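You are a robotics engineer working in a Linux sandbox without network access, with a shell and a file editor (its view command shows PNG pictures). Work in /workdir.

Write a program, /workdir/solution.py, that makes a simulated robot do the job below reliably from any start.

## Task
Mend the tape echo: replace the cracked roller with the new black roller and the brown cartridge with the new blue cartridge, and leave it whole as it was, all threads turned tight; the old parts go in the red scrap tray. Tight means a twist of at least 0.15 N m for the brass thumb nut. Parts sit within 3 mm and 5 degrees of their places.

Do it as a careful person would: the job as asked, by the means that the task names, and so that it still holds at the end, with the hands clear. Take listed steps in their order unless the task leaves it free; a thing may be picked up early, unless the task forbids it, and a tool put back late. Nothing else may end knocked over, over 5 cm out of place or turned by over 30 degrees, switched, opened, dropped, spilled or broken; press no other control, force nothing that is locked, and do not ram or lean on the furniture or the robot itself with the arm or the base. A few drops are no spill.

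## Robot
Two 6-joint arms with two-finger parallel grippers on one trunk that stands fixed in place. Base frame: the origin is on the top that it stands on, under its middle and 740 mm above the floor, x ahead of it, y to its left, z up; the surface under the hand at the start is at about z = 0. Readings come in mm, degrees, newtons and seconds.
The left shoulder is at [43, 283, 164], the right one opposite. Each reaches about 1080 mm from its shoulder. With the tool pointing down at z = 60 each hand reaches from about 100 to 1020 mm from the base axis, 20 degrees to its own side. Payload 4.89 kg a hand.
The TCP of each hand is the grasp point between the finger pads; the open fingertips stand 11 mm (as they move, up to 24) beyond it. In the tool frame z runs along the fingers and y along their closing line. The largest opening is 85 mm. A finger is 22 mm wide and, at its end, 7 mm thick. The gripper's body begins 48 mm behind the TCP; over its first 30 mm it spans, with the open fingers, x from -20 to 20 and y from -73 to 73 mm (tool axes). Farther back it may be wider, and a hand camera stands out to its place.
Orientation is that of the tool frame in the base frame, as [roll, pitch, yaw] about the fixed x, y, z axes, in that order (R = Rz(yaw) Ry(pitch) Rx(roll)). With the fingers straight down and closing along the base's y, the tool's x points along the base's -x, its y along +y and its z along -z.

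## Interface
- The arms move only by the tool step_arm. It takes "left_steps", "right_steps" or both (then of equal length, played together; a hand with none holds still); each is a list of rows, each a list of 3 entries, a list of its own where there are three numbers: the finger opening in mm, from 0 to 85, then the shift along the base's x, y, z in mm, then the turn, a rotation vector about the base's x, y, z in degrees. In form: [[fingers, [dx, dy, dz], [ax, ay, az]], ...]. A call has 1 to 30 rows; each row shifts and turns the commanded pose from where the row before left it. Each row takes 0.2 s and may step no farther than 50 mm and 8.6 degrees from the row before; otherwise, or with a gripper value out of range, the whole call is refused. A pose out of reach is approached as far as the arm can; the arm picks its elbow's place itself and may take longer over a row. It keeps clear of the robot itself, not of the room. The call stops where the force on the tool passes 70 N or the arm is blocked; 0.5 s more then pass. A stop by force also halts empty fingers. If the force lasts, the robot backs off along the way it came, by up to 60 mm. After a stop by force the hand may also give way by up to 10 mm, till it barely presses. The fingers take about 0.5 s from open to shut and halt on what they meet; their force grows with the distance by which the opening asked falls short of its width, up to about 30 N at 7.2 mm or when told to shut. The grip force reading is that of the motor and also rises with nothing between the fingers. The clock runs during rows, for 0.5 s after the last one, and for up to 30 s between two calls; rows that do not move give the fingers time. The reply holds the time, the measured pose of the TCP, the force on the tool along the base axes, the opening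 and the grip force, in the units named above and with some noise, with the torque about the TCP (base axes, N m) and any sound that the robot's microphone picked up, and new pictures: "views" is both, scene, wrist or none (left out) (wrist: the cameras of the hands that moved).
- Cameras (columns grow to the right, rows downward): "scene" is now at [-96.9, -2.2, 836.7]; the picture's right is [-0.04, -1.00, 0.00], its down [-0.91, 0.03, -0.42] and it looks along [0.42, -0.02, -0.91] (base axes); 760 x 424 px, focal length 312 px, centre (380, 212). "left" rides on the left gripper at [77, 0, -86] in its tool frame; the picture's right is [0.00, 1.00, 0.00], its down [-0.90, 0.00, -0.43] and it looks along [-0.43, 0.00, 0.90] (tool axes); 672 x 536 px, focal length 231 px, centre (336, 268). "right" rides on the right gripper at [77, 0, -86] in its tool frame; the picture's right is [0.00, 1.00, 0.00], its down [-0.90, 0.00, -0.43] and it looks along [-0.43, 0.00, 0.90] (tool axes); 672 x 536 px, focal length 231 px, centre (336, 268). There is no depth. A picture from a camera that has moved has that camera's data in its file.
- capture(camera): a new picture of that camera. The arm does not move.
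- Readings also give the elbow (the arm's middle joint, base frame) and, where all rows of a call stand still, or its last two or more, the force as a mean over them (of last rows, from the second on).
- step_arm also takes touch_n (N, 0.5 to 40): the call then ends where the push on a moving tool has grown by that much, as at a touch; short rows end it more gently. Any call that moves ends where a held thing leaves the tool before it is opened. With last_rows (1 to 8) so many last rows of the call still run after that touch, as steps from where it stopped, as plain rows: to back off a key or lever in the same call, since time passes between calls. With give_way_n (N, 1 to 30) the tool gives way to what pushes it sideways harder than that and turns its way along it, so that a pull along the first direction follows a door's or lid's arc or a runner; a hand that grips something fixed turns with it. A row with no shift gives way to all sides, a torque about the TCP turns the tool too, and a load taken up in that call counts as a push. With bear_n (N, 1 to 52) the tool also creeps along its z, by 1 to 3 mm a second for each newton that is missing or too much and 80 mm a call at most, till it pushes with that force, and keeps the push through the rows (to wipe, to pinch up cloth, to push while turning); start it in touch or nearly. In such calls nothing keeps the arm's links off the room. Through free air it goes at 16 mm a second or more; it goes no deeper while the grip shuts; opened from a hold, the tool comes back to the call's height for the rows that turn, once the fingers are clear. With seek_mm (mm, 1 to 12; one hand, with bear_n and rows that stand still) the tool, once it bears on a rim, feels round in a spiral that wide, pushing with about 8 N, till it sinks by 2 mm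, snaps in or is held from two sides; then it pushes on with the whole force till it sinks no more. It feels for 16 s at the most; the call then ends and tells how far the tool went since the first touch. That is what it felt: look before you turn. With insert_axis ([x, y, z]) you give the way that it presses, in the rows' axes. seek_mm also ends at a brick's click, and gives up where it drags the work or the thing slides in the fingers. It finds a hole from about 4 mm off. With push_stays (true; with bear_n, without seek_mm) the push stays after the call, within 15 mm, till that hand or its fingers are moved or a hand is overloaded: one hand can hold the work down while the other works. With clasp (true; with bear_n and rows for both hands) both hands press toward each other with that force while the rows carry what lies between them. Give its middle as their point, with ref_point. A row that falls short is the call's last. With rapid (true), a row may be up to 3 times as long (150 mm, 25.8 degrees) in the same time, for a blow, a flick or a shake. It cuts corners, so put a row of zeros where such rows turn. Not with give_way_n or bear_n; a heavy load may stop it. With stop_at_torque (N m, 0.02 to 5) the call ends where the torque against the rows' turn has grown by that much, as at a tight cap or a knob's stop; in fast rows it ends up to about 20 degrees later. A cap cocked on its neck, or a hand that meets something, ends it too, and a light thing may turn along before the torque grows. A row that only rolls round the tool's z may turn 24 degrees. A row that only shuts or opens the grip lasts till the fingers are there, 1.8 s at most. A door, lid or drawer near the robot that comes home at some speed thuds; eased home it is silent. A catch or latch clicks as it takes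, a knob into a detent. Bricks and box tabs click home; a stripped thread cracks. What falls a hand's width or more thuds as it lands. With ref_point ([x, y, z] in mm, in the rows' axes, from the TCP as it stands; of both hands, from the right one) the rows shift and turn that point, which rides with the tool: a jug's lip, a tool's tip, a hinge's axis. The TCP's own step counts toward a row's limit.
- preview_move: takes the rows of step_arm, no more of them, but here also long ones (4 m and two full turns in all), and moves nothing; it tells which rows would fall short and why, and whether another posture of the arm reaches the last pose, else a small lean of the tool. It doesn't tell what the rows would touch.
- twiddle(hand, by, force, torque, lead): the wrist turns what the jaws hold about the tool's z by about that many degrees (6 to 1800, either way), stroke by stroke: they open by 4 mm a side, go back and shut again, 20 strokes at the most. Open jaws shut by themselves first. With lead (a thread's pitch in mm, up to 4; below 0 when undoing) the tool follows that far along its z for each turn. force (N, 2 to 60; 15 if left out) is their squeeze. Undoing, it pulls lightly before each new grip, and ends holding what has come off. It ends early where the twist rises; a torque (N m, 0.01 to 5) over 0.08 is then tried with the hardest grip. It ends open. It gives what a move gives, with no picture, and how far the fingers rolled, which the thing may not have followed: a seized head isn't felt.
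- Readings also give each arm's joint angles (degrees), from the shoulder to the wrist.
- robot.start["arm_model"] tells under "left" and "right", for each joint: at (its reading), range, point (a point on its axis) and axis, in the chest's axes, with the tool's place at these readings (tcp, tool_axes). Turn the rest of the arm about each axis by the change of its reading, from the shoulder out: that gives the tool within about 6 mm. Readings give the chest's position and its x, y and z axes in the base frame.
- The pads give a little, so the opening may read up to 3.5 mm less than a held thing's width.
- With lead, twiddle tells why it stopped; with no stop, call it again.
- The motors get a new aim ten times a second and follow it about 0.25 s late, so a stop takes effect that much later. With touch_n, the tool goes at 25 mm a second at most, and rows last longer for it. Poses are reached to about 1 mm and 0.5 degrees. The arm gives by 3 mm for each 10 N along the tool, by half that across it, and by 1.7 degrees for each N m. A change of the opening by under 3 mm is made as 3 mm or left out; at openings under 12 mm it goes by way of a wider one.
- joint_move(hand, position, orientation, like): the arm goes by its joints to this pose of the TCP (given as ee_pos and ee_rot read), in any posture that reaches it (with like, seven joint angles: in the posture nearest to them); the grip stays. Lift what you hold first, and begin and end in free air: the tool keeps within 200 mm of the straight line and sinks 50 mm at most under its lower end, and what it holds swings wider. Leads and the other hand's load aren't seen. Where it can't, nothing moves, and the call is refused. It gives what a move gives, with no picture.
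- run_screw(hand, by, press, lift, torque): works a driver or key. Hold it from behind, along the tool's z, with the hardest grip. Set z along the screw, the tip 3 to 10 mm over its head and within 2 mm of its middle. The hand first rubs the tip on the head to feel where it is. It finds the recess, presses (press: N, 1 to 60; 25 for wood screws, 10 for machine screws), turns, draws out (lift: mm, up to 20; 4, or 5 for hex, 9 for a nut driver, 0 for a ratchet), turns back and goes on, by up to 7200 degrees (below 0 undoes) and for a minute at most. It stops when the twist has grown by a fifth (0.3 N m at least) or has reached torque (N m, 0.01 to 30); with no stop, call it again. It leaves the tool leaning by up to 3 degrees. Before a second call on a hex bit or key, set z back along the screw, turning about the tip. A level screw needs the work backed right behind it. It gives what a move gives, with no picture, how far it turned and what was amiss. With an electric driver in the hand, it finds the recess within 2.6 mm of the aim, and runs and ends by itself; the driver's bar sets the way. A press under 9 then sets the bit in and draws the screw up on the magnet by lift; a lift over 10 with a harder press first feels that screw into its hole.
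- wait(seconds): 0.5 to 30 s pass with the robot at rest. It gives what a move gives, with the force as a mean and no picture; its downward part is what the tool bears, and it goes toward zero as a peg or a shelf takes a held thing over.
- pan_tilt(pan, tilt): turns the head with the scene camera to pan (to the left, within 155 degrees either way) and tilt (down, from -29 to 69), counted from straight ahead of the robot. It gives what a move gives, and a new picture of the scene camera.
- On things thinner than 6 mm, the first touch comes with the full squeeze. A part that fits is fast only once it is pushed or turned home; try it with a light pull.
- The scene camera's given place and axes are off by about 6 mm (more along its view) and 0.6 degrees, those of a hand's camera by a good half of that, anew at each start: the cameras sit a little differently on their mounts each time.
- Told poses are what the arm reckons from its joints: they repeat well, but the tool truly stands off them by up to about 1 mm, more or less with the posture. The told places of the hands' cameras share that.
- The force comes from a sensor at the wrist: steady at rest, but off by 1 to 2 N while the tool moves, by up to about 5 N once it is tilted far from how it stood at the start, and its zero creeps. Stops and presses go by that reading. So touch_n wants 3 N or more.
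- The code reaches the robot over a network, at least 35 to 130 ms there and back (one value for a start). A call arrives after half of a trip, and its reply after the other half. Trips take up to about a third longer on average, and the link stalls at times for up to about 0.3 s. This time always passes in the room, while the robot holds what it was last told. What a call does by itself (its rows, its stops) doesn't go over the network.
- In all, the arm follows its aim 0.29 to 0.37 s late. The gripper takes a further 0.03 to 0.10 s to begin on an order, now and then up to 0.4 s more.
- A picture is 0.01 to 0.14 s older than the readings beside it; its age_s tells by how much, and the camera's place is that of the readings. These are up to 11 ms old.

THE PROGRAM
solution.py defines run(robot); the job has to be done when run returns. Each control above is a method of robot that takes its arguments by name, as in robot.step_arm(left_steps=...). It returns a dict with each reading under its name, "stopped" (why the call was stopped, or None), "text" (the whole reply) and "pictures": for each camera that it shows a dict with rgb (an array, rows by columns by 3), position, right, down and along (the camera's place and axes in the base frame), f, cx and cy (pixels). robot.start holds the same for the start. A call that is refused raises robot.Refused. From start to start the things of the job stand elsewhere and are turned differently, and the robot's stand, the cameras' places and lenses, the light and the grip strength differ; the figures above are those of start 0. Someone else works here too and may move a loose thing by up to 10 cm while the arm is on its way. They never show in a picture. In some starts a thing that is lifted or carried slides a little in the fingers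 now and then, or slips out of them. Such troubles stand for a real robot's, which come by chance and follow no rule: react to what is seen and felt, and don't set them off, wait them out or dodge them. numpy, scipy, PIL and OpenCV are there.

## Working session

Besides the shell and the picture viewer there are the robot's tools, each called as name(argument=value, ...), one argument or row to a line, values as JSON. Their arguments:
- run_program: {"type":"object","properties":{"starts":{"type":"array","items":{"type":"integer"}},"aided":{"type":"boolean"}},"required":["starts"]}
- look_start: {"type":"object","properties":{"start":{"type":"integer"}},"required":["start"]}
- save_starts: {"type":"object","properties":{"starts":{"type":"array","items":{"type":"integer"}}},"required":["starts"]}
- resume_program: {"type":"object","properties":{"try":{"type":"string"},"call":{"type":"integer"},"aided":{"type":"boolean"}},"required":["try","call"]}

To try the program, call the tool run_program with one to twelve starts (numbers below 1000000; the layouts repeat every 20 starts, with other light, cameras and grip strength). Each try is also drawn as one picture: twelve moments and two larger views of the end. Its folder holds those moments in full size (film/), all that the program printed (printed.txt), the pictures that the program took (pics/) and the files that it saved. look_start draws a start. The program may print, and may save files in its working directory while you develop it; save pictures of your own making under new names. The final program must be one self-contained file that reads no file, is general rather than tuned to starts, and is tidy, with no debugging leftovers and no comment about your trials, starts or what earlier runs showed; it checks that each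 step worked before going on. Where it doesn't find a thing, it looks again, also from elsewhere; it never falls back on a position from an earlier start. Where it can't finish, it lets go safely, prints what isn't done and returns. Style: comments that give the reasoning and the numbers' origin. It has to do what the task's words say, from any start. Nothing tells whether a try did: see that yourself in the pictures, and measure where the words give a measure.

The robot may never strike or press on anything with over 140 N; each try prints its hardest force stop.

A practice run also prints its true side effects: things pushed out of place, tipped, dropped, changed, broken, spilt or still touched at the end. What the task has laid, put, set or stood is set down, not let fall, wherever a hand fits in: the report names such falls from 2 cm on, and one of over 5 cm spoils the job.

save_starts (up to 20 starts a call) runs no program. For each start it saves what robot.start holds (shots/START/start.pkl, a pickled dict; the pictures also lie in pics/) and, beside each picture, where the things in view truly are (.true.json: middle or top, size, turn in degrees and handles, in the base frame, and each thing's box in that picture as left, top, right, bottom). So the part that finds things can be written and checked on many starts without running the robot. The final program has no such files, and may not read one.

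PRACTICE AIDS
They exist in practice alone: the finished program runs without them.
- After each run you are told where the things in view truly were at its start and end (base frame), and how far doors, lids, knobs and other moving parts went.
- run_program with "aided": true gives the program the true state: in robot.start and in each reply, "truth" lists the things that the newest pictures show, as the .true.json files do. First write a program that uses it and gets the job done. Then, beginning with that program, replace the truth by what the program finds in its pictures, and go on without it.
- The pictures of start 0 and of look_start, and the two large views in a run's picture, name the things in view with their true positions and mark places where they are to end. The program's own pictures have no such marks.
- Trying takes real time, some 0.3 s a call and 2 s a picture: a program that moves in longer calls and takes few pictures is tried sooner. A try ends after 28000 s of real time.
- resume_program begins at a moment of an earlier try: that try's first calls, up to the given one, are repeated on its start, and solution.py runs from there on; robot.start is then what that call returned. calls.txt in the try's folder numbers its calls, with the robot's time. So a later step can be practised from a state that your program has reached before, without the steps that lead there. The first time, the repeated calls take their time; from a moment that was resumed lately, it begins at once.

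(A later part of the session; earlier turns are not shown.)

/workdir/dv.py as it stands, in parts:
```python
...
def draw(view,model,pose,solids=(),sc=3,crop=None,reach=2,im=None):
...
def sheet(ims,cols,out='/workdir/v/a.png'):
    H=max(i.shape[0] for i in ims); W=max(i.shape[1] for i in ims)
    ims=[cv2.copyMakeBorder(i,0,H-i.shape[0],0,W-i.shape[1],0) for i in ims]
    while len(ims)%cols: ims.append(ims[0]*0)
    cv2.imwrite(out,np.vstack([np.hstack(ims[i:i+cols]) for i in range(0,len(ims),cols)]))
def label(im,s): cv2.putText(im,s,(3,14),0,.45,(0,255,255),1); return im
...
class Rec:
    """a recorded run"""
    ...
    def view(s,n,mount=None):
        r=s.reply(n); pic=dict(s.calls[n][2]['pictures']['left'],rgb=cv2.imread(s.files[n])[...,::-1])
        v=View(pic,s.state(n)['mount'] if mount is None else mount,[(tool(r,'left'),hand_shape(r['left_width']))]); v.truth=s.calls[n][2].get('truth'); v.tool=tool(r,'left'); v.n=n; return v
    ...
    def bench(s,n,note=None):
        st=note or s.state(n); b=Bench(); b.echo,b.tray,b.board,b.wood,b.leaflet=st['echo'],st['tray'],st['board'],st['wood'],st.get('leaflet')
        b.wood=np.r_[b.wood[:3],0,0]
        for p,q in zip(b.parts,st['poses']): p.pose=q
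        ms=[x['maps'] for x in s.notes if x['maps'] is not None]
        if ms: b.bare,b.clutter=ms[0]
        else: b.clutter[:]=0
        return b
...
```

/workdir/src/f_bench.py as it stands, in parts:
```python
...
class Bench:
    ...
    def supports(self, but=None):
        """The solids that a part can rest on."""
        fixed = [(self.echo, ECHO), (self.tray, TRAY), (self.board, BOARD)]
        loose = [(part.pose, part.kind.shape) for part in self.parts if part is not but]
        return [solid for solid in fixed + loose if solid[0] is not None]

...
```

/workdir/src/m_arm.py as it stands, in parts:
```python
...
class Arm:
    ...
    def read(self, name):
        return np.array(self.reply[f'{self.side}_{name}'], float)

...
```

```bash
cd /workdir; cat src/p_job.py; cat dv.py; cat build.sh lg.sh sb.sh ed.py
```

```text
# ---------------------------------------------------------------------------------------------
# The job
# ---------------------------------------------------------------------------------------------

class Mender(Hand):
    PITCH = 0.8  # of the studs' thread, mm
    STROKE = 320  # degrees that the wrist rolls between two grips on a nut
    TIGHT = 0.22  # N m that must be felt: the 0.15 asked for, and the noise of the wrist's sensor
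    SNUG = 0.35  # N m to aim at, since a thread comes undone with less twist than went into it

    # ----- getting ready

    def survey(self):
        """Clear the idle arm away, and find the echo, the tray, the board and the free table."""
        arm, bench, idle = self.arm, self.bench, Arm(self.robot, 'right')
        for limb in (idle, arm):
            limb.go(raised(limb.aim, 470 - limb.aim[2, 3]))
        idle.swing_to(-145, 520)  # pointing back and outward, its shoulder is farthest from the work
        views = self.overview(self.HIGH)
        if not views:
            raise Setback('the hand gets no view of the table')
        bench.read_wood(views)
        bench.find_leaflet(views)
        if not bench.find_echo(views) and not bench.find_echo(self.overview(self.LOW)):
            raise Lost('the tape echo is not to be seen')
        for part in (bench.cover, *bench.nuts):
            part.pose = bench.seat(part)
        bench.map_table(views)
        self.calibrate()
        for view in views:
            view.pose = view.told @ arm.mount
        bench.find_leaflet(views)
        bench.find_tray(views)
        bench.find_board(views)
        for part in (bench.cartridges[1], bench.rollers[1]):
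            self.search(part, views, bench.board if bench.board is not None else bench.echo)
        bench.map_table(views)

    def calibrate(self):
        """Measure the camera's seat on the hand, and the echo's pose, from pictures all round it."""
        bench, views = self.bench, []
        for x, y, z, yaw, pitch in ((10, -30, 215, -90, 0), (50, 0, 240, 0, 0), (-10, 0, 205, 0, -20),
                                    (70, 0, 205, 0, 20), (20, 0, 185, 0, 0), (10, 30, 215, 90, 0)):
            tool = bench.echo @ standing((x, y, z), yaw) @ turn(Y, pitch) @ DOWN
            views += self.look_from(self.cleared(tool))
        echo, found = bench.fit_closed_echo(views, bench.echo, [6, 6, 1, 0.01, 0.01, 2],
                                            (12, 10, 8, 6, 4, 3, 2, 2, 1.5, 1.5), [4, 4, 4, 1, 1, 1])
        note('calibrate', 'echo', found, echo, untwist(inv(views[0].told) @ views[0].pose))
        if found < 0.6:
            raise Setback('the tape echo does not match its pictures')
        bench.echo, self.arm.mount = echo, inv(views[0].told) @ views[0].pose
        for part in (bench.cover, *bench.nuts, bench.cap, bench.rollers[0], bench.cartridges[0]):
            part.pose = bench.seat(part)

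    def attempt(self, step):
        """Do a step, and begin it afresh after a setback."""
        for _ in range(7):
            try:
                return step()
            except Lost:
                raise
            except Setback as setback:
                print(f'Trying again: {setback}.')
                self.recover()
        raise Setback('too many setbacks')

    def recover(self):
        """Get back to an empty hand in free air."""
        if self.is_holding():
            try:
                self.draw(10)
                return self.park()
            except Setback:
                pass
        if self.held:
            self.held.pose = self.arm.pose @ self.hold
            ground = height_map(self.bench.supports(self.held))[cell_of(self.held.pose[:3, 3])]
            self.held.pose[2, 3] = min(self.held.pose[2, 3], ground + self.held.kind.foot)
            self.held = None
            self.arm.fingers(min(85, round(float(self.arm.read('width'))) + 12))
        back = self.arm.line(self.arm.aim, self.arm.aim @ shift(z=-30), 10)
        if self.arm.can_follow(back):
            self.arm.run(back)

    # ----- the nuts

    def grip_for_strokes(self, nut, way):
        """Grip a nut on its stud with the wrist at the start of a stroke; way is 1 to undo, -1 to do up."""
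        nut.pose = standing(nut.pose[:3, 3], heading(self.bench.echo))
        roll = self.arm.solve(nut.pose @ NUT.grip())[5] * self.arm.axes[5, 2]
        self.grasp(nut, NUT.grip(-way * self.STROKE / 2 - roll), NUT.width, 38)

    def stroke(self, way, **options):
        """Roll the wrist through one stroke, following the thread."""
        start, shares = self.arm.aim, np.arange(1, 15) / 14
        return self.arm.run([raised(start, way * share * self.PITCH * self.STROKE / 360)
                             @ turn(Z, -way * share * self.STROKE) for share in shares], **options)

    def swing_back(self, nut, way, side_load):
        """Open, roll back to the start of a stroke, and grip again.

        The hand also gives way to the mean side load of the last stroke (the arm yields 0.15 mm
        a newton), so that it comes to turn about the stud's true axis and does not shove the echo.
        """
        start = shift(*np.clip(0.1 * side_load[:2], -0.6, 0.6)) @ self.arm.aim
        nut.pose = start @ self.hold
        back = [start @ turn(Z, way * share * self.STROKE) for share in np.arange(15) / 14]
        self.arm.follow(back, [36] * len(back))
        self.pinch(nut, NUT.width)

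    def pulls_free(self):
        """Whether the gripped nut follows a light pull; on its thread it holds back by 3 N a mm."""
        arm, gripped = self.arm, self.arm.aim
        at_rest = arm.read('contact_force')[2]
        for up in (2.5, 5):
            arm.follow([raised(gripped, up)] * 3)
            if at_rest - arm.read('contact_force')[2] > 2.5:
                arm.follow([gripped] * 2)
                return False
        return True

    def unscrew(self, nut):
        """Turn a nut till it is free, and lift it off its stud. The thread is 5 mm long."""
        undone = self.bench.offset(nut)[1]
        self.grip_for_strokes(nut, 1)
        for _ in range(12):
            load = self.arm.read('contact_force')
            if self.stroke(1):
                raise Setback('the nut could not be turned')
            load = (load + self.arm.read('contact_force')) / 2
            undone += self.PITCH * self.STROKE / 360
            if undone > 3.5 and self.pulls_free():
                return self.draw(16, 12)
            self.swing_back(nut, 1, load)
        raise Setback('the nut does not come free')

    def on_stud(self, nut):
        aside, up, askew = self.bench.offset(nut)
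        return aside < 3.5 and up < 12 and askew < 15

    def remove_nut(self, nut):
        self.locate(nut)
        if self.on_stud(nut):
            self.unscrew(nut)
        elif self.on_table(nut):
            return
        else:
            self.take(nut)
            self.draw(20)
        self.park()
        self.locate(nut)

    def tighten(self, degrees, torque):
        return 'rose to the torque asked' in self.arm.twiddle(by=degrees, force=30, torque=torque, lead=self.PITCH)

    def fit_nut(self, nut):
        """Start a nut on its stud, run it down and tighten it."""
        self.locate(nut)
        if not self.on_stud(nut):
            self.take(nut)
            self.draw(15)
            self.insert(nut, 14, 5.5, 6)
            self.let_go()
            self.locate(nut)
            if not self.on_stud(nut):
                raise Setback('the nut is not on its stud')
        self.grip_for_strokes(nut, -1)
        for _ in range(12):
            load = self.arm.read('contact_force')
            if self.stroke(-1, stop_at_torque=0.1):
                break
            self.swing_back(nut, -1, (load + self.arm.read('contact_force')) / 2)
        nut.pose, self.held = self.arm.aim @ self.hold, None
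        self.arm.fingers(36)
        self.arm.go(self.bench.seat(nut) @ NUT.grip())
        if not any(self.tighten(200, self.TIGHT) for _ in range(3)):
            raise Setback('the nut does not get tight')
        self.tighten(40, self.SNUG)  # weak fingers slip before that, which does no harm
        self.arm.fingers(38)
        self.verify_seated(nut, 1.5)

    # ----- the other parts

    def on_table(self, part):
        """Whether a part lies on the table, clear of the echo."""
        points = carry(part.pose, part.kind.points)
        return points[:, 2].min() < 12 and clearance(points, [(self.bench.echo, ECHO)]) > 3

    def lift_out(self, part):
        """Take a part, and draw it clear of any post, stud or bracket."""
        self.take(part)
        on_echo = part.pose[2, 3] > DECK
        self.draw(52 if on_echo and part.kind is COVER else 24 if on_echo else 15, 40 if part.kind is CAP else 20)

    def remove(self, part):
        self.locate(part)
        if not self.on_table(part):
            self.lift_out(part)
            self.park()
            self.locate(part)

    def look_at_tray(self):
        bench = self.bench
        if bench.tray is None or not bench.find_tray(self.close_views(bench.tray[:3, 3], 70, 140, 1)):
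            if not any(bench.find_tray(self.overview(places)) for places in (self.HIGH, self.LOW)):
                raise Lost('the scrap tray is not to be seen')

    def in_tray(self, part):
        """Whether a part lies low down between the tray's walls, going by fresh pictures of both."""
        self.locate(part)
        if part.pose[2, 3] > DECK:
            return False
        self.look_at_tray()
        points = carry(inv(self.bench.tray) @ part.pose, part.kind.points)
        return (abs(points[:, :2]) < (60, 75)).all() and points[:, 2].min() < 12

    def place_in_tray(self):
        """The tool's pose that lays the held part in the tray: the roller at one end, to leave room."""
        bench = self.bench
        local = carry(inv(bench.tray), CELLS)
        empty = (abs(local[..., :2]) < (56, 71)).all(2) & (bench.heights(self.held) < TRAY_FLOOR + 1)
        if self.held.kind.is_round and bench.cartridges[0].pose[2, 3] > DECK:
            empty &= local[..., 1] * np.sign(carry(inv(bench.tray), bench.echo[:3, 3])[1]) > 10
        tool = self.landing(empty, TRAY_FLOOR, 6)
        if tool is None:
            raise Setback('there is no room in the tray')
        return tool

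    def scrap(self, part):
        bench = self.bench
        if bench.tray is None:
            self.look_at_tray()
        if not self.in_tray(part):
            self.lift_out(part)
            tool = self.place_in_tray()
            self.travel(raised(tool, 30))
            tray, found = fit([self.look()], tray_edges, bench.tray, FLAT, (8, 6, 4, 3, 2), bench.supports())
            note('tray', 'red scrap tray', found, tray, untwist(inv(bench.tray) @ tray))
            if found < 0.3 or norm((tray - bench.tray)[:2, 3]) > 6:
                self.look_at_tray()
                tool = self.place_in_tray()
            self.set_down(tool)
            if not self.in_tray(part):
                raise Setback(f'the {part.name} is not in the tray')

    def insert(self, part, entry, rest, force):
        """Lower the held part to its seat; it can meet a rim from entry mm above, and ends at rest mm."""
        arm, bench = self.arm, self.bench
        self.travel(raised(bench.seat(part) @ inv(self.hold), entry + 12))
        view = self.look()
        self.check_hold(view)
        self.check_echo([view], part)
        goal = bench.seat(part) @ inv(self.hold)
        if angle(goal[:3, 2], -Z) > 16 or abs(self.hold[0, 3]) > 9:
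            raise Setback('it has shifted too far in the fingers')
        arm.go(raised(goal, entry + 5))
        short = self.feel(raised(goal, rest - 3), 4, 5)
        note('insert', part.name, short - 3, arm.pose @ self.hold)
        if short > 3 + 2.5:
            stopped = arm.run([arm.aim] * 3, bear_n=force, seek_mm=4, insert_axis=[0, 0, -1])
            short = (arm.pose[2, 3] - goal[2, 3]) - rest + 3
            note('seek', part.name, short - 3, arm.pose @ self.hold)
            if short > 3 + 3 or 'left the tool' in (stopped or ''):
                raise Setback('it does not go in')

    def is_seated(self, part, height):
        aside, up, askew = self.bench.offset(part)
        return aside < 2.2 and -4 < up < height and askew < 3.5

    def verify_seated(self, part, height):
        self.locate(part)
        note('seated', part.name, 0, part.pose, self.bench.offset(part))
        if not self.is_seated(part, height):
            raise Setback('it does not sit in its place')

    def install(self, part):
        self.locate(part)
        if not self.is_seated(part, 2):
            self.lift_out(part)
            self.insert(part, 17 if part.kind is COVER else 22 if part.kind.is_round else 8, 0, 6)
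            self.let_go()
            self.verify_seated(part, 2)

    def fit_cap(self, cap):
        """Start the cap on the post, then press it home with the shut fingertips.

        It stands only 1 mm higher before it snaps in, so the sound has to tell.
        """
        self.locate(cap)
        self.lift_out(cap)
        self.arm.heard = ''
        self.insert(cap, 8, 1.5, 8)
        self.let_go()
        top = self.bench.seat(cap) @ shift(z=CAP.shape[0, 1, 2] + fingertip(0)) @ DOWN
        self.travel(raised(top, 15), 0)
        short = self.feel(raised(top, -18), 40, 99)
        note('press', cap.name, short, self.arm.pose)
        self.arm.go(raised(top, 25), pace=10)
        if 'snap' not in self.arm.heard and 'click' not in self.arm.heard:
            raise Setback('the cap did not click')
        self.verify_seated(cap, 2)

    # ----- all of it

    def steps(self):
        """Each step first looks whether it is done already, so doing one again is a check on it."""
        bench = self.bench
        (old_roller, new_roller), (old_cartridge, new_cartridge) = bench.rollers, bench.cartridges
        plan = [*(('take off', self.remove_nut, nut) for nut in bench.nuts),
                ('take off', self.remove, bench.cover), ('pull off', self.remove, bench.cap),
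                ('scrap', self.scrap, old_roller), ('fit', self.install, new_roller),
                ('click on', self.fit_cap, bench.cap),
                ('scrap', self.scrap, old_cartridge), ('fit', self.install, new_cartridge),
                ('put on', self.install, bench.cover), *(('tighten', self.fit_nut, nut) for nut in bench.nuts),
                ('check on', self.scrap, old_roller), ('check on', self.scrap, old_cartridge)]
        return [('find the things', self.survey)] + [
            (f'{verb} the {part.name}', functools.partial(step, part)) for verb, step, part in plan]

    def withdraw(self):
        """Leave the hand empty, and high above the work."""
        self.recover()
        with contextlib.suppress(Setback):
            self.travel(standing(self.HIGH[1][:3]) @ DOWN, 85)


def run(robot):
    mender = Mender(robot)
    to_do = mender.steps()
    try:
        while to_do:
            mender.attempt(to_do[0][1])
            note('done', to_do[0][0])
            to_do.pop(0)
        print('The tape echo is mended, and the old parts are in the tray.')
    except (Setback, robot.Refused) as setback:
        print(f'Stopped: {setback}. Not done: ' + '; '.join(name for name, _ in to_do) + '.')
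    mender.withdraw()
"""offline helpers"""
import pickle,glob,sys,os
for _f in sorted(glob.glob('/workdir/src/[a-y]_*.py')): exec(compile(open(_f).read(),_f,'exec'))
np.set_printoptions(precision=2,suppress=True,linewidth=170)
def load(f): return pickle.load(open(f if f.endswith('pkl') else f+'.pkl','rb'))
def tool(r,h):
    T=shift(*r[h+'_ee_pos']); T[:3,:3]=Rotation.from_euler('xyz',r[h+'_ee_rot'],degrees=True).as_matrix(); return T
def oldview(f,mount=np.eye(4)):
    d=load(f); r=d['read']; bl=[]
    for h in ('left','right'):
        if norm(d['pic']['position']-r[h+'_ee_pos'])<130: bl=[(tool(r,h),hand_shape(r[h+'_width']))]
    v=View(d['pic'],mount,bl); v.truth=d['truth']; v.read=r; v.name=f; return v
def tr(truth,name): return [t for t in truth if name in t['name'] and 'centre' in t]
def echo_true(truth):
    t=tr(truth,'green tape')[0]; return standing(t['centre'][:2]+[0],t['yaw']+90)
def draw(view,model,pose,solids=(),sc=3,crop=None,reach=2,im=None):
    if im is None: im=cv2.resize((255*(np.clip(view.rgb,0,255)[...,::-1]/255)**.8).astype('u1'),None,fx=sc,fy=sc,interpolation=cv2.INTER_CUBIC)
    rows,off,con,gain=match(view,model,pose,reach,solids); px=view.project(carry(pose,rows[:,:3]))
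    for p,o,c in zip(px,off,con):
        ok=c>EDGE_SEEN and abs(o)<1
        cv2.circle(im,tuple(np.round((p+.5)*sc-.5).astype(int).tolist()),1,(0,255,0) if ok else (255,0,255),-1)
    if crop:
        c=np.round(view.project(pose[:3,3])*sc).astype(int); im=cv2.getRectSubPix(im,(crop,crop),(float(c[0]),float(c[1])))
    return im[::-1,::-1].copy()
def sheet(ims,cols,out='/workdir/v/a.png'):
    H=max(i.shape[0] for i in ims); W=max(i.shape[1] for i in ims)
    ims=[cv2.copyMakeBorder(i,0,H-i.shape[0],0,W-i.shape[1],0) for i in ims]
    while len(ims)%cols: ims.append(ims[0]*0)
    cv2.imwrite(out,np.vstack([np.hstack(ims[i:i+cols]) for i in range(0,len(ims),cols)]))
def label(im,s): cv2.putText(im,s,(3,14),0,.45,(0,255,255),1); return im
def refine(sets,make,par,fixed=(),iters=8,reaches=None,verbose=True):
    """sets: list of dict(views,pose,slack,mslack,solids(fn)); make(par)->model. Joint fit of the model's numbers."""
    keys=[k for k in par if k not in fixed]; n=len(keys)
    for it in range(iters):
        reach=(reaches or [4,3,3,2,2,2,1.5,1.5,1.5,1.5])[it]
        A=np.eye(n)/9; b=np.zeros(n); model=make(par); rs=[]
        for S in sets:
            sol=S.get('solids',lambda P:[])
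            S['pose'],S['q']=fit(S['views'],model,S['pose'],S['slack'],(reach,)*2,sol(S['pose']),S.get('mslack'))
            pose=S['pose']; N=np.zeros((n+12,n+12)); N[n:,n:]=np.diag(1/np.r_[S['slack'],S.get('mslack') or [1e-4]*6]**2); g=np.zeros(n+12)
            for v in S['views']:
                eye=carry(inv(pose),v.eye); base=model(eye); vis=v.sees(carry(pose,base[:,:3]),sol(pose))
                rows,off,con,gain=match(v,model,pose,reach,sol(pose)); tc=inv(v.pose)@pose; own=gain@tc[:3,:3]; J=[]
                if not len(rows): continue
                for k in keys:
                    m=make({**par,k:par[k]+1e-4})(eye)
                    J.append((((m-base)[vis,:3]/1e-4)*own).sum(1) if m.shape==base.shape else 0*off)
                J=np.c_[np.clip(np.array(J).T,-50,50),own,np.radians(np.cross(rows[:,:3],own)),-gain,-np.radians(np.cross(carry(tc,rows[:,:3]),gain))]
                w=np.clip(con/EDGE_SEEN-.5,0,1)/(1+(off/(.4*reach))**2); N+=J.T*w@J; g+=J.T*w@off; rs.append(off[con>EDGE_SEEN])
            K=N[:n,n:]@inv(N[n:,n:]); A+=N[:n,:n]-K@N[n:,:n]; b+=g[:n]-K@g[n:]
        d=np.linalg.solve(A,b); par={**par,**{k:par[k]+x for k,x in zip(keys,d)}}
    if verbose: print({k:round(float(x),2) for k,x in par.items()},'median |res|',np.median(abs(np.concatenate(rs))).round(3))
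    return par
def note(*a): pass
class Rec:
    """a recorded run"""
    def __init__(s,run):
        s.dir='/workdir/runs/'+run; s.calls=[]; s.notes=[]; f=open(s.dir+'/rec.pkl','rb')
        while True:
            try: e=pickle.load(f)
            except Exception: break
            if e[0]=='note': s.notes.append({**e[1],**e[2]})
            else: s.calls.append(e)
        s.caps=[i for i,c in enumerate(s.calls) if c[0]=='capture']
        s.files=dict(zip(s.caps,[f for f in sorted(glob.glob(s.dir+'/pics/*_left.png'),key=lambda f:int(os.path.basename(f).split('_')[0])) if '/000_' not in f]))
    def reply(s,n):
        while 'left_ee_pos' not in s.calls[n][2]: n-=1
        return s.calls[n][2]
    def state(s,n): return ([x for x in s.notes if x['n']>=n] or s.notes[-1:])[0]
    def view(s,n,mount=None):
        r=s.reply(n); pic=dict(s.calls[n][2]['pictures']['left'],rgb=cv2.imread(s.files[n])[...,::-1])
        v=View(pic,s.state(n)['mount'] if mount is None else mount,[(tool(r,'left'),hand_shape(r['left_width']))]); v.truth=s.calls[n][2].get('truth'); v.tool=tool(r,'left'); v.n=n; return v
    def last(s,n,k): return [s.view(i) for i in [c for c in s.caps if c<=n][-k:]]
    def bench(s,n,note=None):
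        st=note or s.state(n); b=Bench(); b.echo,b.tray,b.board,b.wood,b.leaflet=st['echo'],st['tray'],st['board'],st['wood'],st.get('leaflet')
        b.wood=np.r_[b.wood[:3],0,0]
        for p,q in zip(b.parts,st['poses']): p.pose=q
        ms=[x['maps'] for x in s.notes if x['maps'] is not None]
        if ms: b.bare,b.clutter=ms[0]
        else: b.clutter[:]=0
        return b
def part_of(b,name): return [p for p in b.parts if p.name==name][0]
#!/bin/bash
# build.sh [final | extra.py]
cd /workdir
if [ "$1" = final ]; then cat src/[a-y]_*.py | grep -v '^ *note(' > solution.py; else cat src/[a-z]_*.py $1 > solution.py; fi
python3 -m py_compile solution.py && wc -l solution.py
#!/bin/bash
# lg.sh run [from to]: compact log
sed -e 's/stopped in row \([0-9]*\) (left hand): /R\1 /' -e 's/the force on the tool changed by as much as was asked.*/TOUCH/' -e 's/\[-\?1\(80\.0\|79\.[0-9]\), -\?0\.[0-9], \([-0-9.]*\)\]/y\2/' -e 's/, /,/g' -e 's/preview left hand would fall short: row [0-9,]* (row/pv/' -e 's/; short by.*//' -e 's/  */ /g' -e 's/ tilt 0.0//' /workdir/runs/$1/log.txt | awk -v a=${2:-0} -v b=${3:-99999} '{n=($1=="*")?$2:$1; if(n+0>0) c=n+0; p=($2=="pv"); if(c>=a&&c<=b&&!(p&&q)) print; q=p}' | cut -c1-170
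#!/bin/bash
# sb.sh run before after: log round each setback
for n in $(awk '/^PRINT (Trying|Stopped)/{print c} {n=($1=="*")?$2:$1; if(n+0>0)c=n+0}' runs/$1/log.txt); do echo "== $1 @$n"; ./lg.sh $1 $((n-${2:-8})) $((n+${3:-10})) | grep -v " pv\| echo echo\| w 8[45]\.[0-9] $" | cut -c1-150; done
"""tiny edit helpers"""
def sub(f,old,new,n=1):
    p='/workdir/src/'+f; s=open(p).read(); assert old in s,(f,old[:60]); open(p,'w').write(s.replace(old,new) if n==0 else s.replace(old,new,n))
def between(f,a,b,new):
    p='/workdir/src/'+f; s=open(p).read(); i=s.index(a); j=len(s) if b is None else s.index(b,i+1); open(p,'w').write(s[:i]+new+s[j:])
```

```bash
cd /workdir; ls runs | tail -20; ./sb.sh 031_start113 28 16 2>/dev/null | head -70
```

```text
028_start0
028_start1
028_start12
028_start2
028_start3
028_start9
029_start9
030_start9
031_start104
031_start105
031_start106
031_start107
031_start108
031_start110
031_start111
031_start112
031_start113
031_start114
031_start116
031_start117
== 031_start113 @357
329 t476 step 6 [225.4,31.7,149.0] y-177.4 F [0.1,-0.9,0.7] w 64.2 
 * 330 confirm brown cartridge 0.88 [225.5 31.3 89.5] yaw 2.3 | err [ 0.5 0.3 -0.5] t0 y-87.0
331 t477 step 2 [225.4,31.6,141.4] y-177.9 F [0.0,-0.9,0.3] w 64.2 
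332 t479 step 8 touch_n=6 [225.4,31.8,109.2] y-177.9 F [0.1,-0.3,0.4] w 64.2 
 * 333 confirm brown cartridge 0.83 [225.8 31.6 89.5] yaw 2.7 | err [ 0.8 0.6 -0.5] t0 y-87.0
334 t481 step 3 [225.6,31.3,109.6] y-177.8 F [0.0,-0.9,3.0] w 50.2 
 * 335 hold brown cartridge 0.83 [226.2 31.8 89.2] tilt 0.7 yaw 2.7 | err [ 1.2 0.8 -0.8] t0 y-87.0 [ 0.37 0.53 -0.29 -0.02 -0.65 -0.02]
336 t483 step 6 touch_n=20 [224.9,31.7,133.3] y-177.8 F [0.2,-0.8,-0.5] w 50.2 
339 t489 step 26 [334.9,-267.4,63.3] y-179.8 F [-0.1,-0.5,0.0] w 50.2 
 * 340 tray red scrap tray 0.42 [ 344. -260.1 -0. ] yaw 3.1 | err [ 1. -7.1 -13. ] t0 y-87.0 [ 0.21 -8.95 -0. 0. 0. 0.47]
342 t491 step 4 [343.9,-251.3,64.0] y179.7 F [0.2,-1.0,0.0] w 50.2 
345 t498 step 29 [430.9,399.6,94.5] y179.7 F [0.4,-0.8,0.0] w 50.2 
348 t502 step 16 [430.6,119.8,145.7] y179.7 F [0.2,-0.6,-0.2] w 50.2 
351 t506 step 11 [350.6,-100.6,145.2] y129.8 F [0.4,-0.6,-0.2] w 50.2 
355 t511 step 14 [376.9,-236.5,54.0] y179.7 F [-0.3,-0.1,6.7] w 50.2 
356 t512 step 6 touch_n=4 [377.1,-236.4,53.6] y179.7 F [0.5,-1.5,0.9] w 50.2 R2 TOUCH
357 t514 step 7 touch_n=4 [376.3,-236.1,53.5] y179.7 F [0.0,-1.0,1.5] w 50.2 R2 TOUCH
PRINT Trying again: something is in the way of the brown cartridge.
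358 t515 step 3 touch_n=25.0 [376.2,-235.6,63.3] y179.7 F [0.0,-0.8,-0.5] w 50.2 
361 t522 step 30 [460.7,283.4,111.7] y179.6 F [0.4,-1.5,0.0] w 50.2 
362 t526 step 17 [503.8,548.1,45.7] y-179.9 F [0.3,-0.7,0.1] w 50.2 
363 t528 step 6 touch_n=4 [504.3,548.0,30.3] y-179.9 F [0.4,-1.0,0.9] w 50.2 R6 TOUCH
364 t530 step 3 [504.3,548.0,30.3] y-179.9 F [0.2,-1.2,0.7] w 61.9 
365 t531 step 4 [503.5,548.0,70.7] y-179.9 F [0.3,-1.2,0.3] w 61.9 
 * 371 inspect brown cartridge 0.85 [504.6 548.7 9.6] yaw 0.1 | err [ 0.6 0.7 -0.4] t0 y-90.0
```

```bash
cd /workdir; cat chk.py | head -60; cat v/all.txt | head -40
```

```text
"""chk.py runs...: last true state of each part, against the echo"""
exec(open('/workdir/dv.py').read())
for run in sys.argv[1:]:
    run=os.path.basename(run.rstrip('/')); R=Rec(run); last={}; ev=[]
    for n,c in enumerate(R.calls):
        r=c[2]
        if c[0]=='capture' and r.get('truth') and tr(r['truth'],'green tape'):
            E=echo_true(r['truth'])
            for t in r['truth']:
                if 'centre' in t:
                    q=carry(inv(E),t['centre']); k=t['name']+('' if 'nut' not in t['name'] else 'L' if q[1]>0 else 'R'); last[k]=(q,t.get('tilt'),wrap(t.get('yaw',0)+90-heading(E),180))
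        if 'text' in r and c[0]!='capture':
            ev+=[l[7:] for l in r['text'].split('\n') if l.startswith('heard')]
            if c[0]=='twiddle': ev.append('%s%s'%(c[1]['torque'],'+' if 'rose to the torque asked' in r['text'] else '-'))
    s=''
    for key,seat in (('black roller',(11,-38,90)),('roller cap',(11,-38,102.5)),('blue cart',(28,32,90)),('head cover',(28,0,107)),('nutL',(28,85,122)),('nutR',(28,-85,122))):
        v=[x for k,x in last.items() if key in k]
        s+=' %s %s'%(key.split()[-1][:4],'?' if not v else '%.1f/%.0f/t%s'%(norm((v[0][0]-seat)[:2]),v[0][0][2]-seat[2],v[0][1]))
    print(run[9:],s,'|',*ev)
== 0 [512.0, 228.9, 379.2] [180.0, 0.0, 179.9] [541.6, -144.7, 317.6] [179.9, 0.0, 179.9] [-2.1, 65.0] [-96.9  -2.2 836.7] 312.4 231.0 231.0 [0.0, 0.0, 164.1] [60.0, 420.0, 0.0] [60.0, -420.0, 0.0]
    board [347, 288, 4] -97.0 | cartridge [300, 354, 17] -74.0 t11| echo [259, 18, 65] -96.0 | leaflet [580, 30, 133] -90.0 | napkin [582, 412, 18]  | roller [379, 260, 15] -101.0 | t-shirt [566, -347, 34]  | tray [314, -225, 13] -99.0 
== 1 [557.2, 66.5, 385.3] [180.0, 0.0, 180.0] [576.8, -444.1, 322.0] [180.0, 0.1, -180.0] [-4.3, 64.5] [-96.2  -4.8 837.3] 337.1 231.0 231.0 [-0.0, -0.2, 163.9] [60.0, 420.0, 0.0] [60.0, -420.0, 0.0]
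    cartridge [316, 256, 18] -9.0 | echo [268, -62, 65] -102.0 | leaflet [530, -70, 133] -90.0 | napkin [532, 312, 18]  | roller [335, 162, 15] 32.0 | t-shirt [516, -447, 34]  
== 2 [492.9, 268.1, 391.7] [-180.0, 0.0, 180.0] [547.5, -280.9, 393.7] [-180.0, 0.0, 179.9] [-11.2, 63.3] [-95.8 -12.6 838.6] 296.1 231.0 231.0 [-0.2, 0.1, 164.0] [60.0, 420.0, 0.0] [60.0, -420.0, 0.0]
    board [403, 280, 4] -93.0 | cartridge [453, 232, 18] -48.0 t12| echo [253, 31, 65] -100.0 | leaflet [631, 32, 133] -90.0 | napkin [632, 412, 18]  | roller [367, 203, 13] 81.0 t39| t-shirt [616, -347, 34]  | tray [435, -223, 13] -95.0 
== 3 [501.9, 250.8, 370.0] [-180.0, -0.1, -180.0] [574.2, -260.0, 373.1] [-179.9, 0.0, 179.9] [-17.4, 56.3] [-89.5 -22.2 847.1] 304.7 231.0 231.0 [0.1, 0.1, 163.8] [60.0, 420.0, 0.0] [60.0, -420.0, 0.0]
    board [351, 285, 4] -86.0 | cartridge [322, 325, 18] -105.0 | echo [286, 31, 65] -93.0 | leaflet [585, 51, 133] -90.0 | napkin [582, 412, 18]  | roller [402, 259, 15] 96.0 | t-shirt [566, -347, 34]  | tray [323, -228, 13] -117.0 
== 4 [531.7, 177.5, 358.8] [-179.9, 0.0, 179.9] [528.0, -311.5, 333.5] [-180.0, 0.0, -180.0] [6.8, 67.6] [-100.8    7.1  833.9] 323.1 231.0 231.0 [-0.0, -0.1, 163.8] [60.0, 420.0, 0.0] [60.0, -420.0, 0.0]
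    board [345, 232, 4] -87.0 | cartridge [331, 314, 17] -102.0 t13| echo [208, -31, 65] -79.0 | leaflet [580, -20, 133] -90.0 | napkin [582, 362, 18]  | roller [331, 163, 15] -176.0 | t-shirt [566, -397, 34]  | tray [331, -275, 13] -90.0 
== 5 [465.4, 94.1, 370.0] [-180.0, 0.0, 179.9] [589.5, -508.3, 338.0] [180.0, 0.0, 179.9] [-16.0, 65.9] [-100.4  -17.   835.8] 253.0 231.0 231.0 [-0.0, 0.2, 164.0] [60.0, 420.0, 0.0] [60.0, -420.0, 0.0]
    board [432, 185, 4] -96.0 | cartridge [252, 256, 10] -20.0 | echo [235, -68, 65] -98.0 | leaflet [633, -68, 133] -92.0 | napkin [632, 312, 18]  | roller [444, 103, 12] 172.0 t32| t-shirt [616, -447, 34]  
== 6 [388.6, -17.3, 362.4] [-180.0, 0.1, 179.9] [506.9, -391.2, 320.2] [-179.9, 0.0, 179.9] [-9.7, 62.2] [-94.2 -11.3 839.8] 331.1 231.0 231.0 [-0.1, -0.1, 164.2] [60.0, 420.0, 0.0] [60.0, -420.0, 0.0]
    board [331, 187, 4] -93.0 | cartridge [350, 256, 18] 15.0 | echo [184, -76, 65] -97.0 | leaflet [533, -65, 133] -90.0 | roller [276, 169, 13] 20.0 t42| t-shirt [516, -447, 34]  | tray [307, -326, 13] -78.0 
== 7 [546.9, 125.1, 354.3] [-179.9, 0.0, -180.0] [567.7, -373.2, 313.9] [-179.8, 0.0, 180.0] [-11.7, 63.5] [-96.3 -13.2 838.3] 329.3 231.0 231.0 [0.1, -0.0, 163.9] [60.0, 420.0, 0.0] [60.0, -420.0, 0.0]
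    board [415, 186, 4] -93.0 | cartridge [422, 255, 18] -59.0 | echo [266, -68, 65] -95.0 | leaflet [630, -77, 133] -90.0 | napkin [632, 312, 18]  | roller [366, 185, 15] -91.0 | t-shirt [616, -447, 34]  | tray [400, -330, 13] -79.0 
== 8 [466.0, 90.0, 369.9] [179.9, -0.1, 179.9] [558.6, -380.5, 318.0] [-179.9, 0.1, -180.0] [-7.0, 63.4] [-95.3  -7.9 838.5] 327.3 231.0 231.0 [-0.2, -0.2, 164.1] [60.0, 420.0, 0.0] [60.0, -420.0, 0.0]
    board [400, 180, 4] -90.0 | cartridge [443, 242, 18] 14.0 | echo [225, -59, 65] -99.0 | leaflet [631, -75, 133] -92.0 | napkin [632, 312, 18]  | roller [364, 161, 15] 144.0 | t-shirt [616, -447, 34]  | tray [400, -321, 13] -112.0 
== 9 [473.6, 34.6, 390.5] [180.0, 0.0, 180.0] [591.8, -389.8, 359.9] [-179.9, 0.1, 179.8] [-5.2, 59.8] [-90.4  -6.3 842.8] 306.6 231.0 231.0 [-0.3, -0.3, 164.0] [60.0, 420.0, 0.0] [60.0, -420.0, 0.0]
    board [370, 177, 4] -96.0 | cartridge [393, 232, 18] 169.0 | echo [242, -60, 65] -88.0 | leaflet [633, -78, 133] -91.0 | roller [408, 124, 15] -78.0 | t-shirt [616, -447, 34]  | tray [380, -320, 13] -105.0 
== 10 [560.8, 20.5, 325.2] [180.0, 0.0, -180.0] [485.7, -497.4, 351.6] [179.9, 0.0, 179.9] [-5.4, 60.7] [-91.4  -6.5 841.4] 330.5 231.0 231.0 [-0.1, -0.1, 164.1] [60.0, 420.0, 0.0] [60.0, -420.0, 0.0]
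    board [296, 183, 4] -81.0 | cartridge [312, 245, 18] 133.0 | echo [178, -78, 65] -82.0 | leaflet [530, -70, 133] -90.0 | napkin [532, 312, 18]  | roller [272, 168, 15] 73.0 | t-shirt [516, -447, 34]  | tray [326, -326, 13] -102.0 
== 11 [462.8, 316.9, 420.5] [-180.0, 0.0, 180.0] [456.8, -129.3, 414.7] [180.0, 0.0, 179.9] [2.7, 64.8] [-96.7   3.1 836.9] 283.2 231.0 231.0 [0.1, -0.1, 164.2] [60.0, 420.0, 0.0] [60.0, -420.0, 0.0]
    board [309, 290, 4] -86.0 | cartridge [260, 340, 18] 73.0 | echo [178, 37, 65] -78.0 | leaflet [530, 0, 133] -88.0 | napkin [532, 412, 18]  | roller [355, 310, 15] -171.0 | t-shirt [516, -347, 34]  | tray [294, -219, 13] -96.0 
== 12 [564.9, 307.4, 364.3] [-180.0, 0.1, 180.0] [466.2, -92.3, 371.1] [-180.0, 0.1, 180.0] [-3.4, 69.2] [-102.7   -3.4  832.3] 284.7 231.0 231.0 [-0.1, -0.1, 164.1] [60.0, 420.0, 0.0] [60.0, -420.0, 0.0]
    cartridge [243, 353, 16] 75.0 t9| echo [189, 36, 65] -77.0 | leaflet [430, 30, 133] -90.0 | napkin [432, 412, 18]  | roller [215, 283, 15] 73.0 | t-shirt [416, -347, 34]  
== 13 [463.8, 101.5, 362.9] [-180.0, 0.0, -180.0] [591.2, -264.0, 320.6] [180.0, 0.0, -180.0] [-3.6, 62.8] [-94.1  -4.2 839.2] 282.9 231.0 231.0 [0.0, -0.1, 163.9] [60.0, 420.0, 0.0] [60.0, -420.0, 0.0]
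    board [300, 230, 4] -90.0 | cartridge [356, 171, 17] 103.0 t11| echo [199, -3, 65] -87.0 | leaflet [536, -46, 133] -91.0 | napkin [532, 362, 18]  | roller [254, 168, 15] -36.0 | t-shirt [516, -397, 34]  | tray [343, -252, 13] -87.0 
== 14 [447.9, 158.1, 414.2] [-180.0, 0.0, 180.0] [515.9, -219.5, 405.8] [180.0, 0.1, 180.0] [-9.9, 66.3] [-99.6 -10.5 835.3] 314.9 231.0 231.0 [0.1, -0.1, 163.9] [60.0, 420.0, 0.0] [60.0, -420.0, 0.0]
    cartridge [202, 284, 18] 34.0 | echo [249, -13, 65] -95.0 | leaflet [480, -20, 133] -90.0 | napkin [482, 362, 18]  | roller [250, 185, 15] -90.0 | t-shirt [466, -397, 34]  
== 15 [465.2, 95.9, 413.3] [180.0, 0.0, 180.0] [494.7, -372.8, 400.0] [-180.0, 0.0, -180.0] [-3.7, 66.4] [-98.9  -4.  835.2] 291.4 231.0 231.0 [0.1, -0.1, 164.0] [60.0, 420.0, 0.0] [60.0, -420.0, 0.0]
    board [377, 226, 4] -90.0 | cartridge [343, 253, 18] -54.0 | echo [235, -26, 65] -101.0 | leaflet [580, -20, 133] -90.0 | roller [368, 160, 15] -45.0 | t-shirt [566, -397, 34]  | tray [347, -279, 13] -103.0 
== 16 [561.1, 380.1, 345.2] [-179.9, 0.0, 179.9] [534.8, -168.5, 320.3] [179.9, 0.0, 179.9] [-5.3, 69.9] [-103.9   -5.2  831.6] 327.0 231.0 231.0 [0.0, 0.0, 164.0] [60.0, 420.0, 0.0] [60.0, -420.0, 0.0]
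    cartridge [215, 355, 18] -16.0 | echo [183, 46, 65] -88.0 | leaflet [435, 0, 133] -89.0 | napkin [432, 412, 18]  | roller [194, 260, 15] -3.0 | t-shirt [416, -347, 34]  | tray [222, -210, 13] -101.0 
== 17 [500.6, 425.2, 313.4] [-180.0, 0.0, 179.9] [471.0, -56.5, 415.4] [180.0, 0.0, 180.0] [0.9, 66.2] [-98.4   1.  835.4] 318.0 231.0 231.0 [-0.1, -0.1, 164.0] [60.0, 420.0, 0.0] [60.0, -420.0, 0.0]
    board [244, 328, 4] -87.0 | cartridge [262, 357, 18] -102.0 | echo [233, 85, 65] -84.0 | leaflet [482, 68, 133] -90.0 | napkin [482, 462, 18]  | roller [301, 282, 13] -121.0 t40
== 18 [549.5, 110.4, 316.3] [-180.0, -0.1, -180.0] [553.7, -497.1, 410.3] [180.0, 0.0, -180.0] [-4.5, 67.0] [-99.7  -4.8 834.6] 280.1 231.0 231.0 [0.0, 0.0, 163.9] [60.0, 420.0, 0.0] [60.0, -420.0, 0.0]
    board [318, 179, 4] -94.0 | cartridge [312, 230, 18] -74.0 | echo [195, -53, 65] -91.0 | leaflet [532, -110, 133] -91.0 | napkin [532, 312, 18]  | roller [300, 125, 15] 27.0 | t-shirt [516, -447, 34]  
== 19 [548.2, 118.2, 340.2] [180.0, 0.0, -180.0] [549.4, -477.1, 372.3] [179.9, 0.0, 180.0] [-2.7, 64.4] [-96.1  -3.1 837.4] 259.4 231.0 231.0 [0.0, 0.1, 163.9] [60.0, 420.0, 0.0] [60.0, -420.0, 0.0]
    board [413, 178, 4] -77.0 | cartridge [388, 223, 18] 86.0 | echo [242, -67, 65] -91.0 | leaflet [630, -70, 133] -90.0 | napkin [632, 312, 18]  | roller [418, 112, 15] -5.0 | t-shirt [616, -447, 34]  | tray [392, -314, 13] -81.0 
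```

```bash
cd /workdir; grep -h "tray red" runs/028_*/log.txt runs/031_*/log.txt | cut -c1-170; cat > /tmp/t1.py <<'E'
exec(open('/workdir/dv.py').read())
ims=[]
for run,k in (('031_start113',1),('031_start113',0),('031_start110',1),('031_start117',1)):
    R=Rec(run); N=[x for x in R.notes if x['tag']=='tray'][k]; v=R.view(N['n']); b=R.bench(N['n'],N)
    ims.append(label(draw(v,tray_edges,b.tray,b.supports(),sc=1),run))
sheet(ims,2)
E
python3 /tmp/t1.py
```

```text
  * 220 tray red scrap tray 0.52 [ 311.8 -224.6   -0. ] tilt 0.0 yaw -7.3 | err [ -2.2   0.4 -13. ] t0 y-99.0 [-0.42 -0.    0.   -0.   -0.    0.6 ]
  * 336 tray red scrap tray 0.27 [ 314.2 -214.8   -0. ] tilt 0.0 yaw -7.1 | err [  0.2  10.2 -13. ] t0 y-99.0 [ 0.75  8.44  0.    0.   -0.    0.23]
  * 225 tray red scrap tray 0.57 [ 254.4 -327.6   -0. ] tilt 0.0 yaw 0.6 | err [ -0.6   0.4 -13. ] t0 y-89.0 [-1.18 -0.62  0.    0.    0.   -0.31]
  * 321 tray red scrap tray 0.30 [ 256.2 -323.3   -0. ] tilt 0.0 yaw 2.0 | err [  1.2   4.7 -13. ] t0 y-89.0 [-0.    3.53 -0.    0.   -0.   -0.08]
  * 228 tray red scrap tray 0.68 [ 433.1 -222.3   -0. ] tilt 0.0 yaw -5.4 | err [ -1.9   0.7 -13. ] t0 y-95.0 [-0.82  1.08  0.    0.   -0.   -0.33]
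  * 362 tray red scrap tray 0.86 [ 436.2 -223.7   -0. ] tilt 0.0 yaw -5.0 | err [  1.2  -0.7 -13. ] t0 y-95.0 [ 0.78 -0.37 -0.   -0.    0.   -2.41]
  * 232 tray red scrap tray 0.60 [ 323.6 -227.1   -0. ] tilt 0.0 yaw -26.3 | err [  0.6   0.9 -13. ] t0 y-117.0 [ 0.12 -0.12 -0.   -0.   -0.    0.14]
  * 328 tray red scrap tray 0.66 [ 323.1 -227.2   -0. ] tilt 0.0 yaw -26.8 | err [  0.1   0.8 -13. ] t0 y-117.0 [ 0.27  0.34 -0.    0.    0.   -0.05]
  * 233 tray red scrap tray 0.73 [ 382.6 -318.8   -0. ] tilt 0.0 yaw -14.9 | err [  2.6   1.2 -13. ] t0 y-105.0 [-0.15  0.44 -0.    0.    0.    0.08]
  * 329 tray red scrap tray 0.82 [ 381.5 -319.5   -0. ] tilt 0.0 yaw -15.1 | err [  1.5   0.5 -13. ] t0 y-105.0 [ 0.02  0.44 -0.   -0.    0.    0.04]
  * 241 tray red scrap tray 0.75 [ 331.1 -274.3   -0. ] tilt 0.0 yaw 0.3 | err [  0.1   0.7 -13. ] t0 y-90.0 [ 0.13 -0.05 -0.   -0.    0.    0.32]
  * 341 tray red scrap tray 0.48 [ 331.  -281.3   -0. ] tilt 0.0 yaw 0.6 | err [  0.   -5.3 -13. ] t0 y-90.0 [ 0.13 -5.11 -0.   -0.    0.    0.02]
  * 223 tray red scrap tray 0.75 [ 363.1 -306.     0. ] tilt 0.0 yaw -1.7 | err [  1.1   0.  -13. ] t0 y-92.0 [ 0.13  1.12  0.   -0.    0.   -0.19]
  * 385 tray red scrap tray 0.75 [ 362.4 -304.7   -0. ] tilt 0.0 yaw -1.7 | err [  0.4   1.3 -13. ] t0 y-92.0 [-1.76 -0.39  0.    0.   -0.    0.46]
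  * 228 tray red scrap tray 0.66 [ 308.4 -324.5   -0. ] tilt 0.0 yaw 12.8 | err [  1.4   0.5 -13. ] t0 y-78.0 [ 0.07  1.06 -0.    0.    0.   -0.  ]
  * 411 tray red scrap tray 0.88 [ 307.7 -324.    -0. ] tilt 0.0 yaw 12.5 | err [  0.7   2.  -13. ] t0 y-78.0 [-0.55  0.34 -0.    0.    0.   -1.1 ]
  * 223 tray red scrap tray 0.73 [ 400.7 -329.7   -0. ] tilt 0.0 yaw 11.4 | err [  0.7   0.3 -13. ] t0 y-79.0 [ 0.51  2.18 -0.   -0.    0.    0.67]
  * 321 tray red scrap tray 0.73 [ 399.7 -332.1   -0. ] tilt 0.0 yaw 10.1 | err [ -0.3  -2.1 -13. ] t0 y-79.0 [-0.35 -0.84 -0.   -0.    0.    0.33]
  * 224 tray red scrap tray 0.67 [ 326.7 -324.7   -0. ] tilt 0.0 yaw -9.8 | err [  0.7   1.3 -13. ] t0 y-102.0 [ 3.56  2.74  0.    0.   -0.    1.17]
  * 320 tray red scrap tray 0.63 [ 325.4 -325.3   -0. ] tilt 0.0 yaw -11.7 | err [ -0.6   0.7 -13. ] t0 y-102.0 [ 0.29 -0.26  0.    0.   -0.   -0.55]
  * 231 tray red scrap tray 0.50 [ 293. -219.   -0.] tilt 0.0 yaw -6.6 | err [ -1.  -0. -13.] t0 y-96.0 [-1.42 -0.1   0.   -0.   -0.   -0.45]
  * 331 tray red scrap tray 0.22 [ 293.9 -225.8   -0. ] tilt 0.0 yaw -5.7 | err [ -0.1  -6.8 -13. ] t0 y-96.0 [ 0.83 -5.04 -0.   -0.    0.    0.56]
  * 228 tray red scrap tray 0.46 [ 228.2 -224.6   -0. ] tilt 0.0 yaw -16.9 | err [  2.2   4.4 -13. ] t0 y-108.0 [ 0.72  5.53 -0.   -0.    0.    0.47]
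  * 357 tray red scrap tray 0.81 [ 225.8 -229.5   -0. ] tilt 0.0 yaw -17.7 | err [ -0.2  -0.5 -13. ] t0 y-108.0 [-0.13 -0.43 -0.    0.    0.   -0.23]
  * 233 tray red scrap tray 0.42 [ 342.6 -251.6   -0. ] tilt 0.0 yaw 1.7 | err [ -0.4   0.4 -13. ] t0 y-87.0 [-1.03 -0.29 -0.   -0.    0.   -1.26]
  * 340 tray red scrap tray 0.42 [ 344.  -260.1   -0. ] tilt 0.0 yaw 3.1 | err [  1.   -7.1 -13. ] t0 y-87.0 [ 0.21 -8.95 -0.    0.    0.    0.47]
  * 389 tray red scrap tray 0.41 [ 344.1 -252.5   -0. ] tilt 0.0 yaw 3.9 | err [  1.1   0.5 -13. ] t0 y-87.0 [ 0.24 -0.82  0.   -0.   -0.    0.43]
  * 225 tray red scrap tray 0.56 [ 253.9 -269.8   -0. ] tilt 0.0 yaw -2.4 | err [ -0.1   1.2 -13. ] t0 y-92.0 [ 0.    0.49 -0.    0.    0.    1.41]
  * 325 tray red scrap tray 0.05 [ 253.3 -268.9   -0. ] tilt 0.0 yaw -2.7 | err [ -0.7   2.1 -13. ] t0 y-92.0 [ 0.94  0.36  0.   -0.   -0.    0.33]
  * 230 tray red scrap tray 0.50 [ 223.1 -205.8   -0. ] tilt 0.0 yaw -10.8 | err [  1.1   4.2 -13. ] t0 y-101.0 [-0.17  5.12 -0.   -0.    0.   -0.55]
  * 373 tray red scrap tray 0.78 [ 221.9 -210.4   -0. ] tilt 0.0 yaw -11.1 | err [ -0.1  -0.4 -13. ] t0 y-101.0 [-0.26  0.57 -0.   -0.    0.   -0.01]
  * 224 tray red scrap tray 0.60 [ 262.  -173.7   -0. ] tilt 0.0 yaw -28.9 | err [ -2.    2.3 -13. ] t0 y-118.0 [-0.43  0.    0.    0.   -0.   -0.44]
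  * 345 tray red scrap tray 0.74 [ 263.6 -175.3   -0. ] tilt 0.0 yaw -28.9 | err [ -0.4   0.7 -13. ] t0 y-118.0 [ 0.18 -0.57 -0.    0.    0.    0.12]
```

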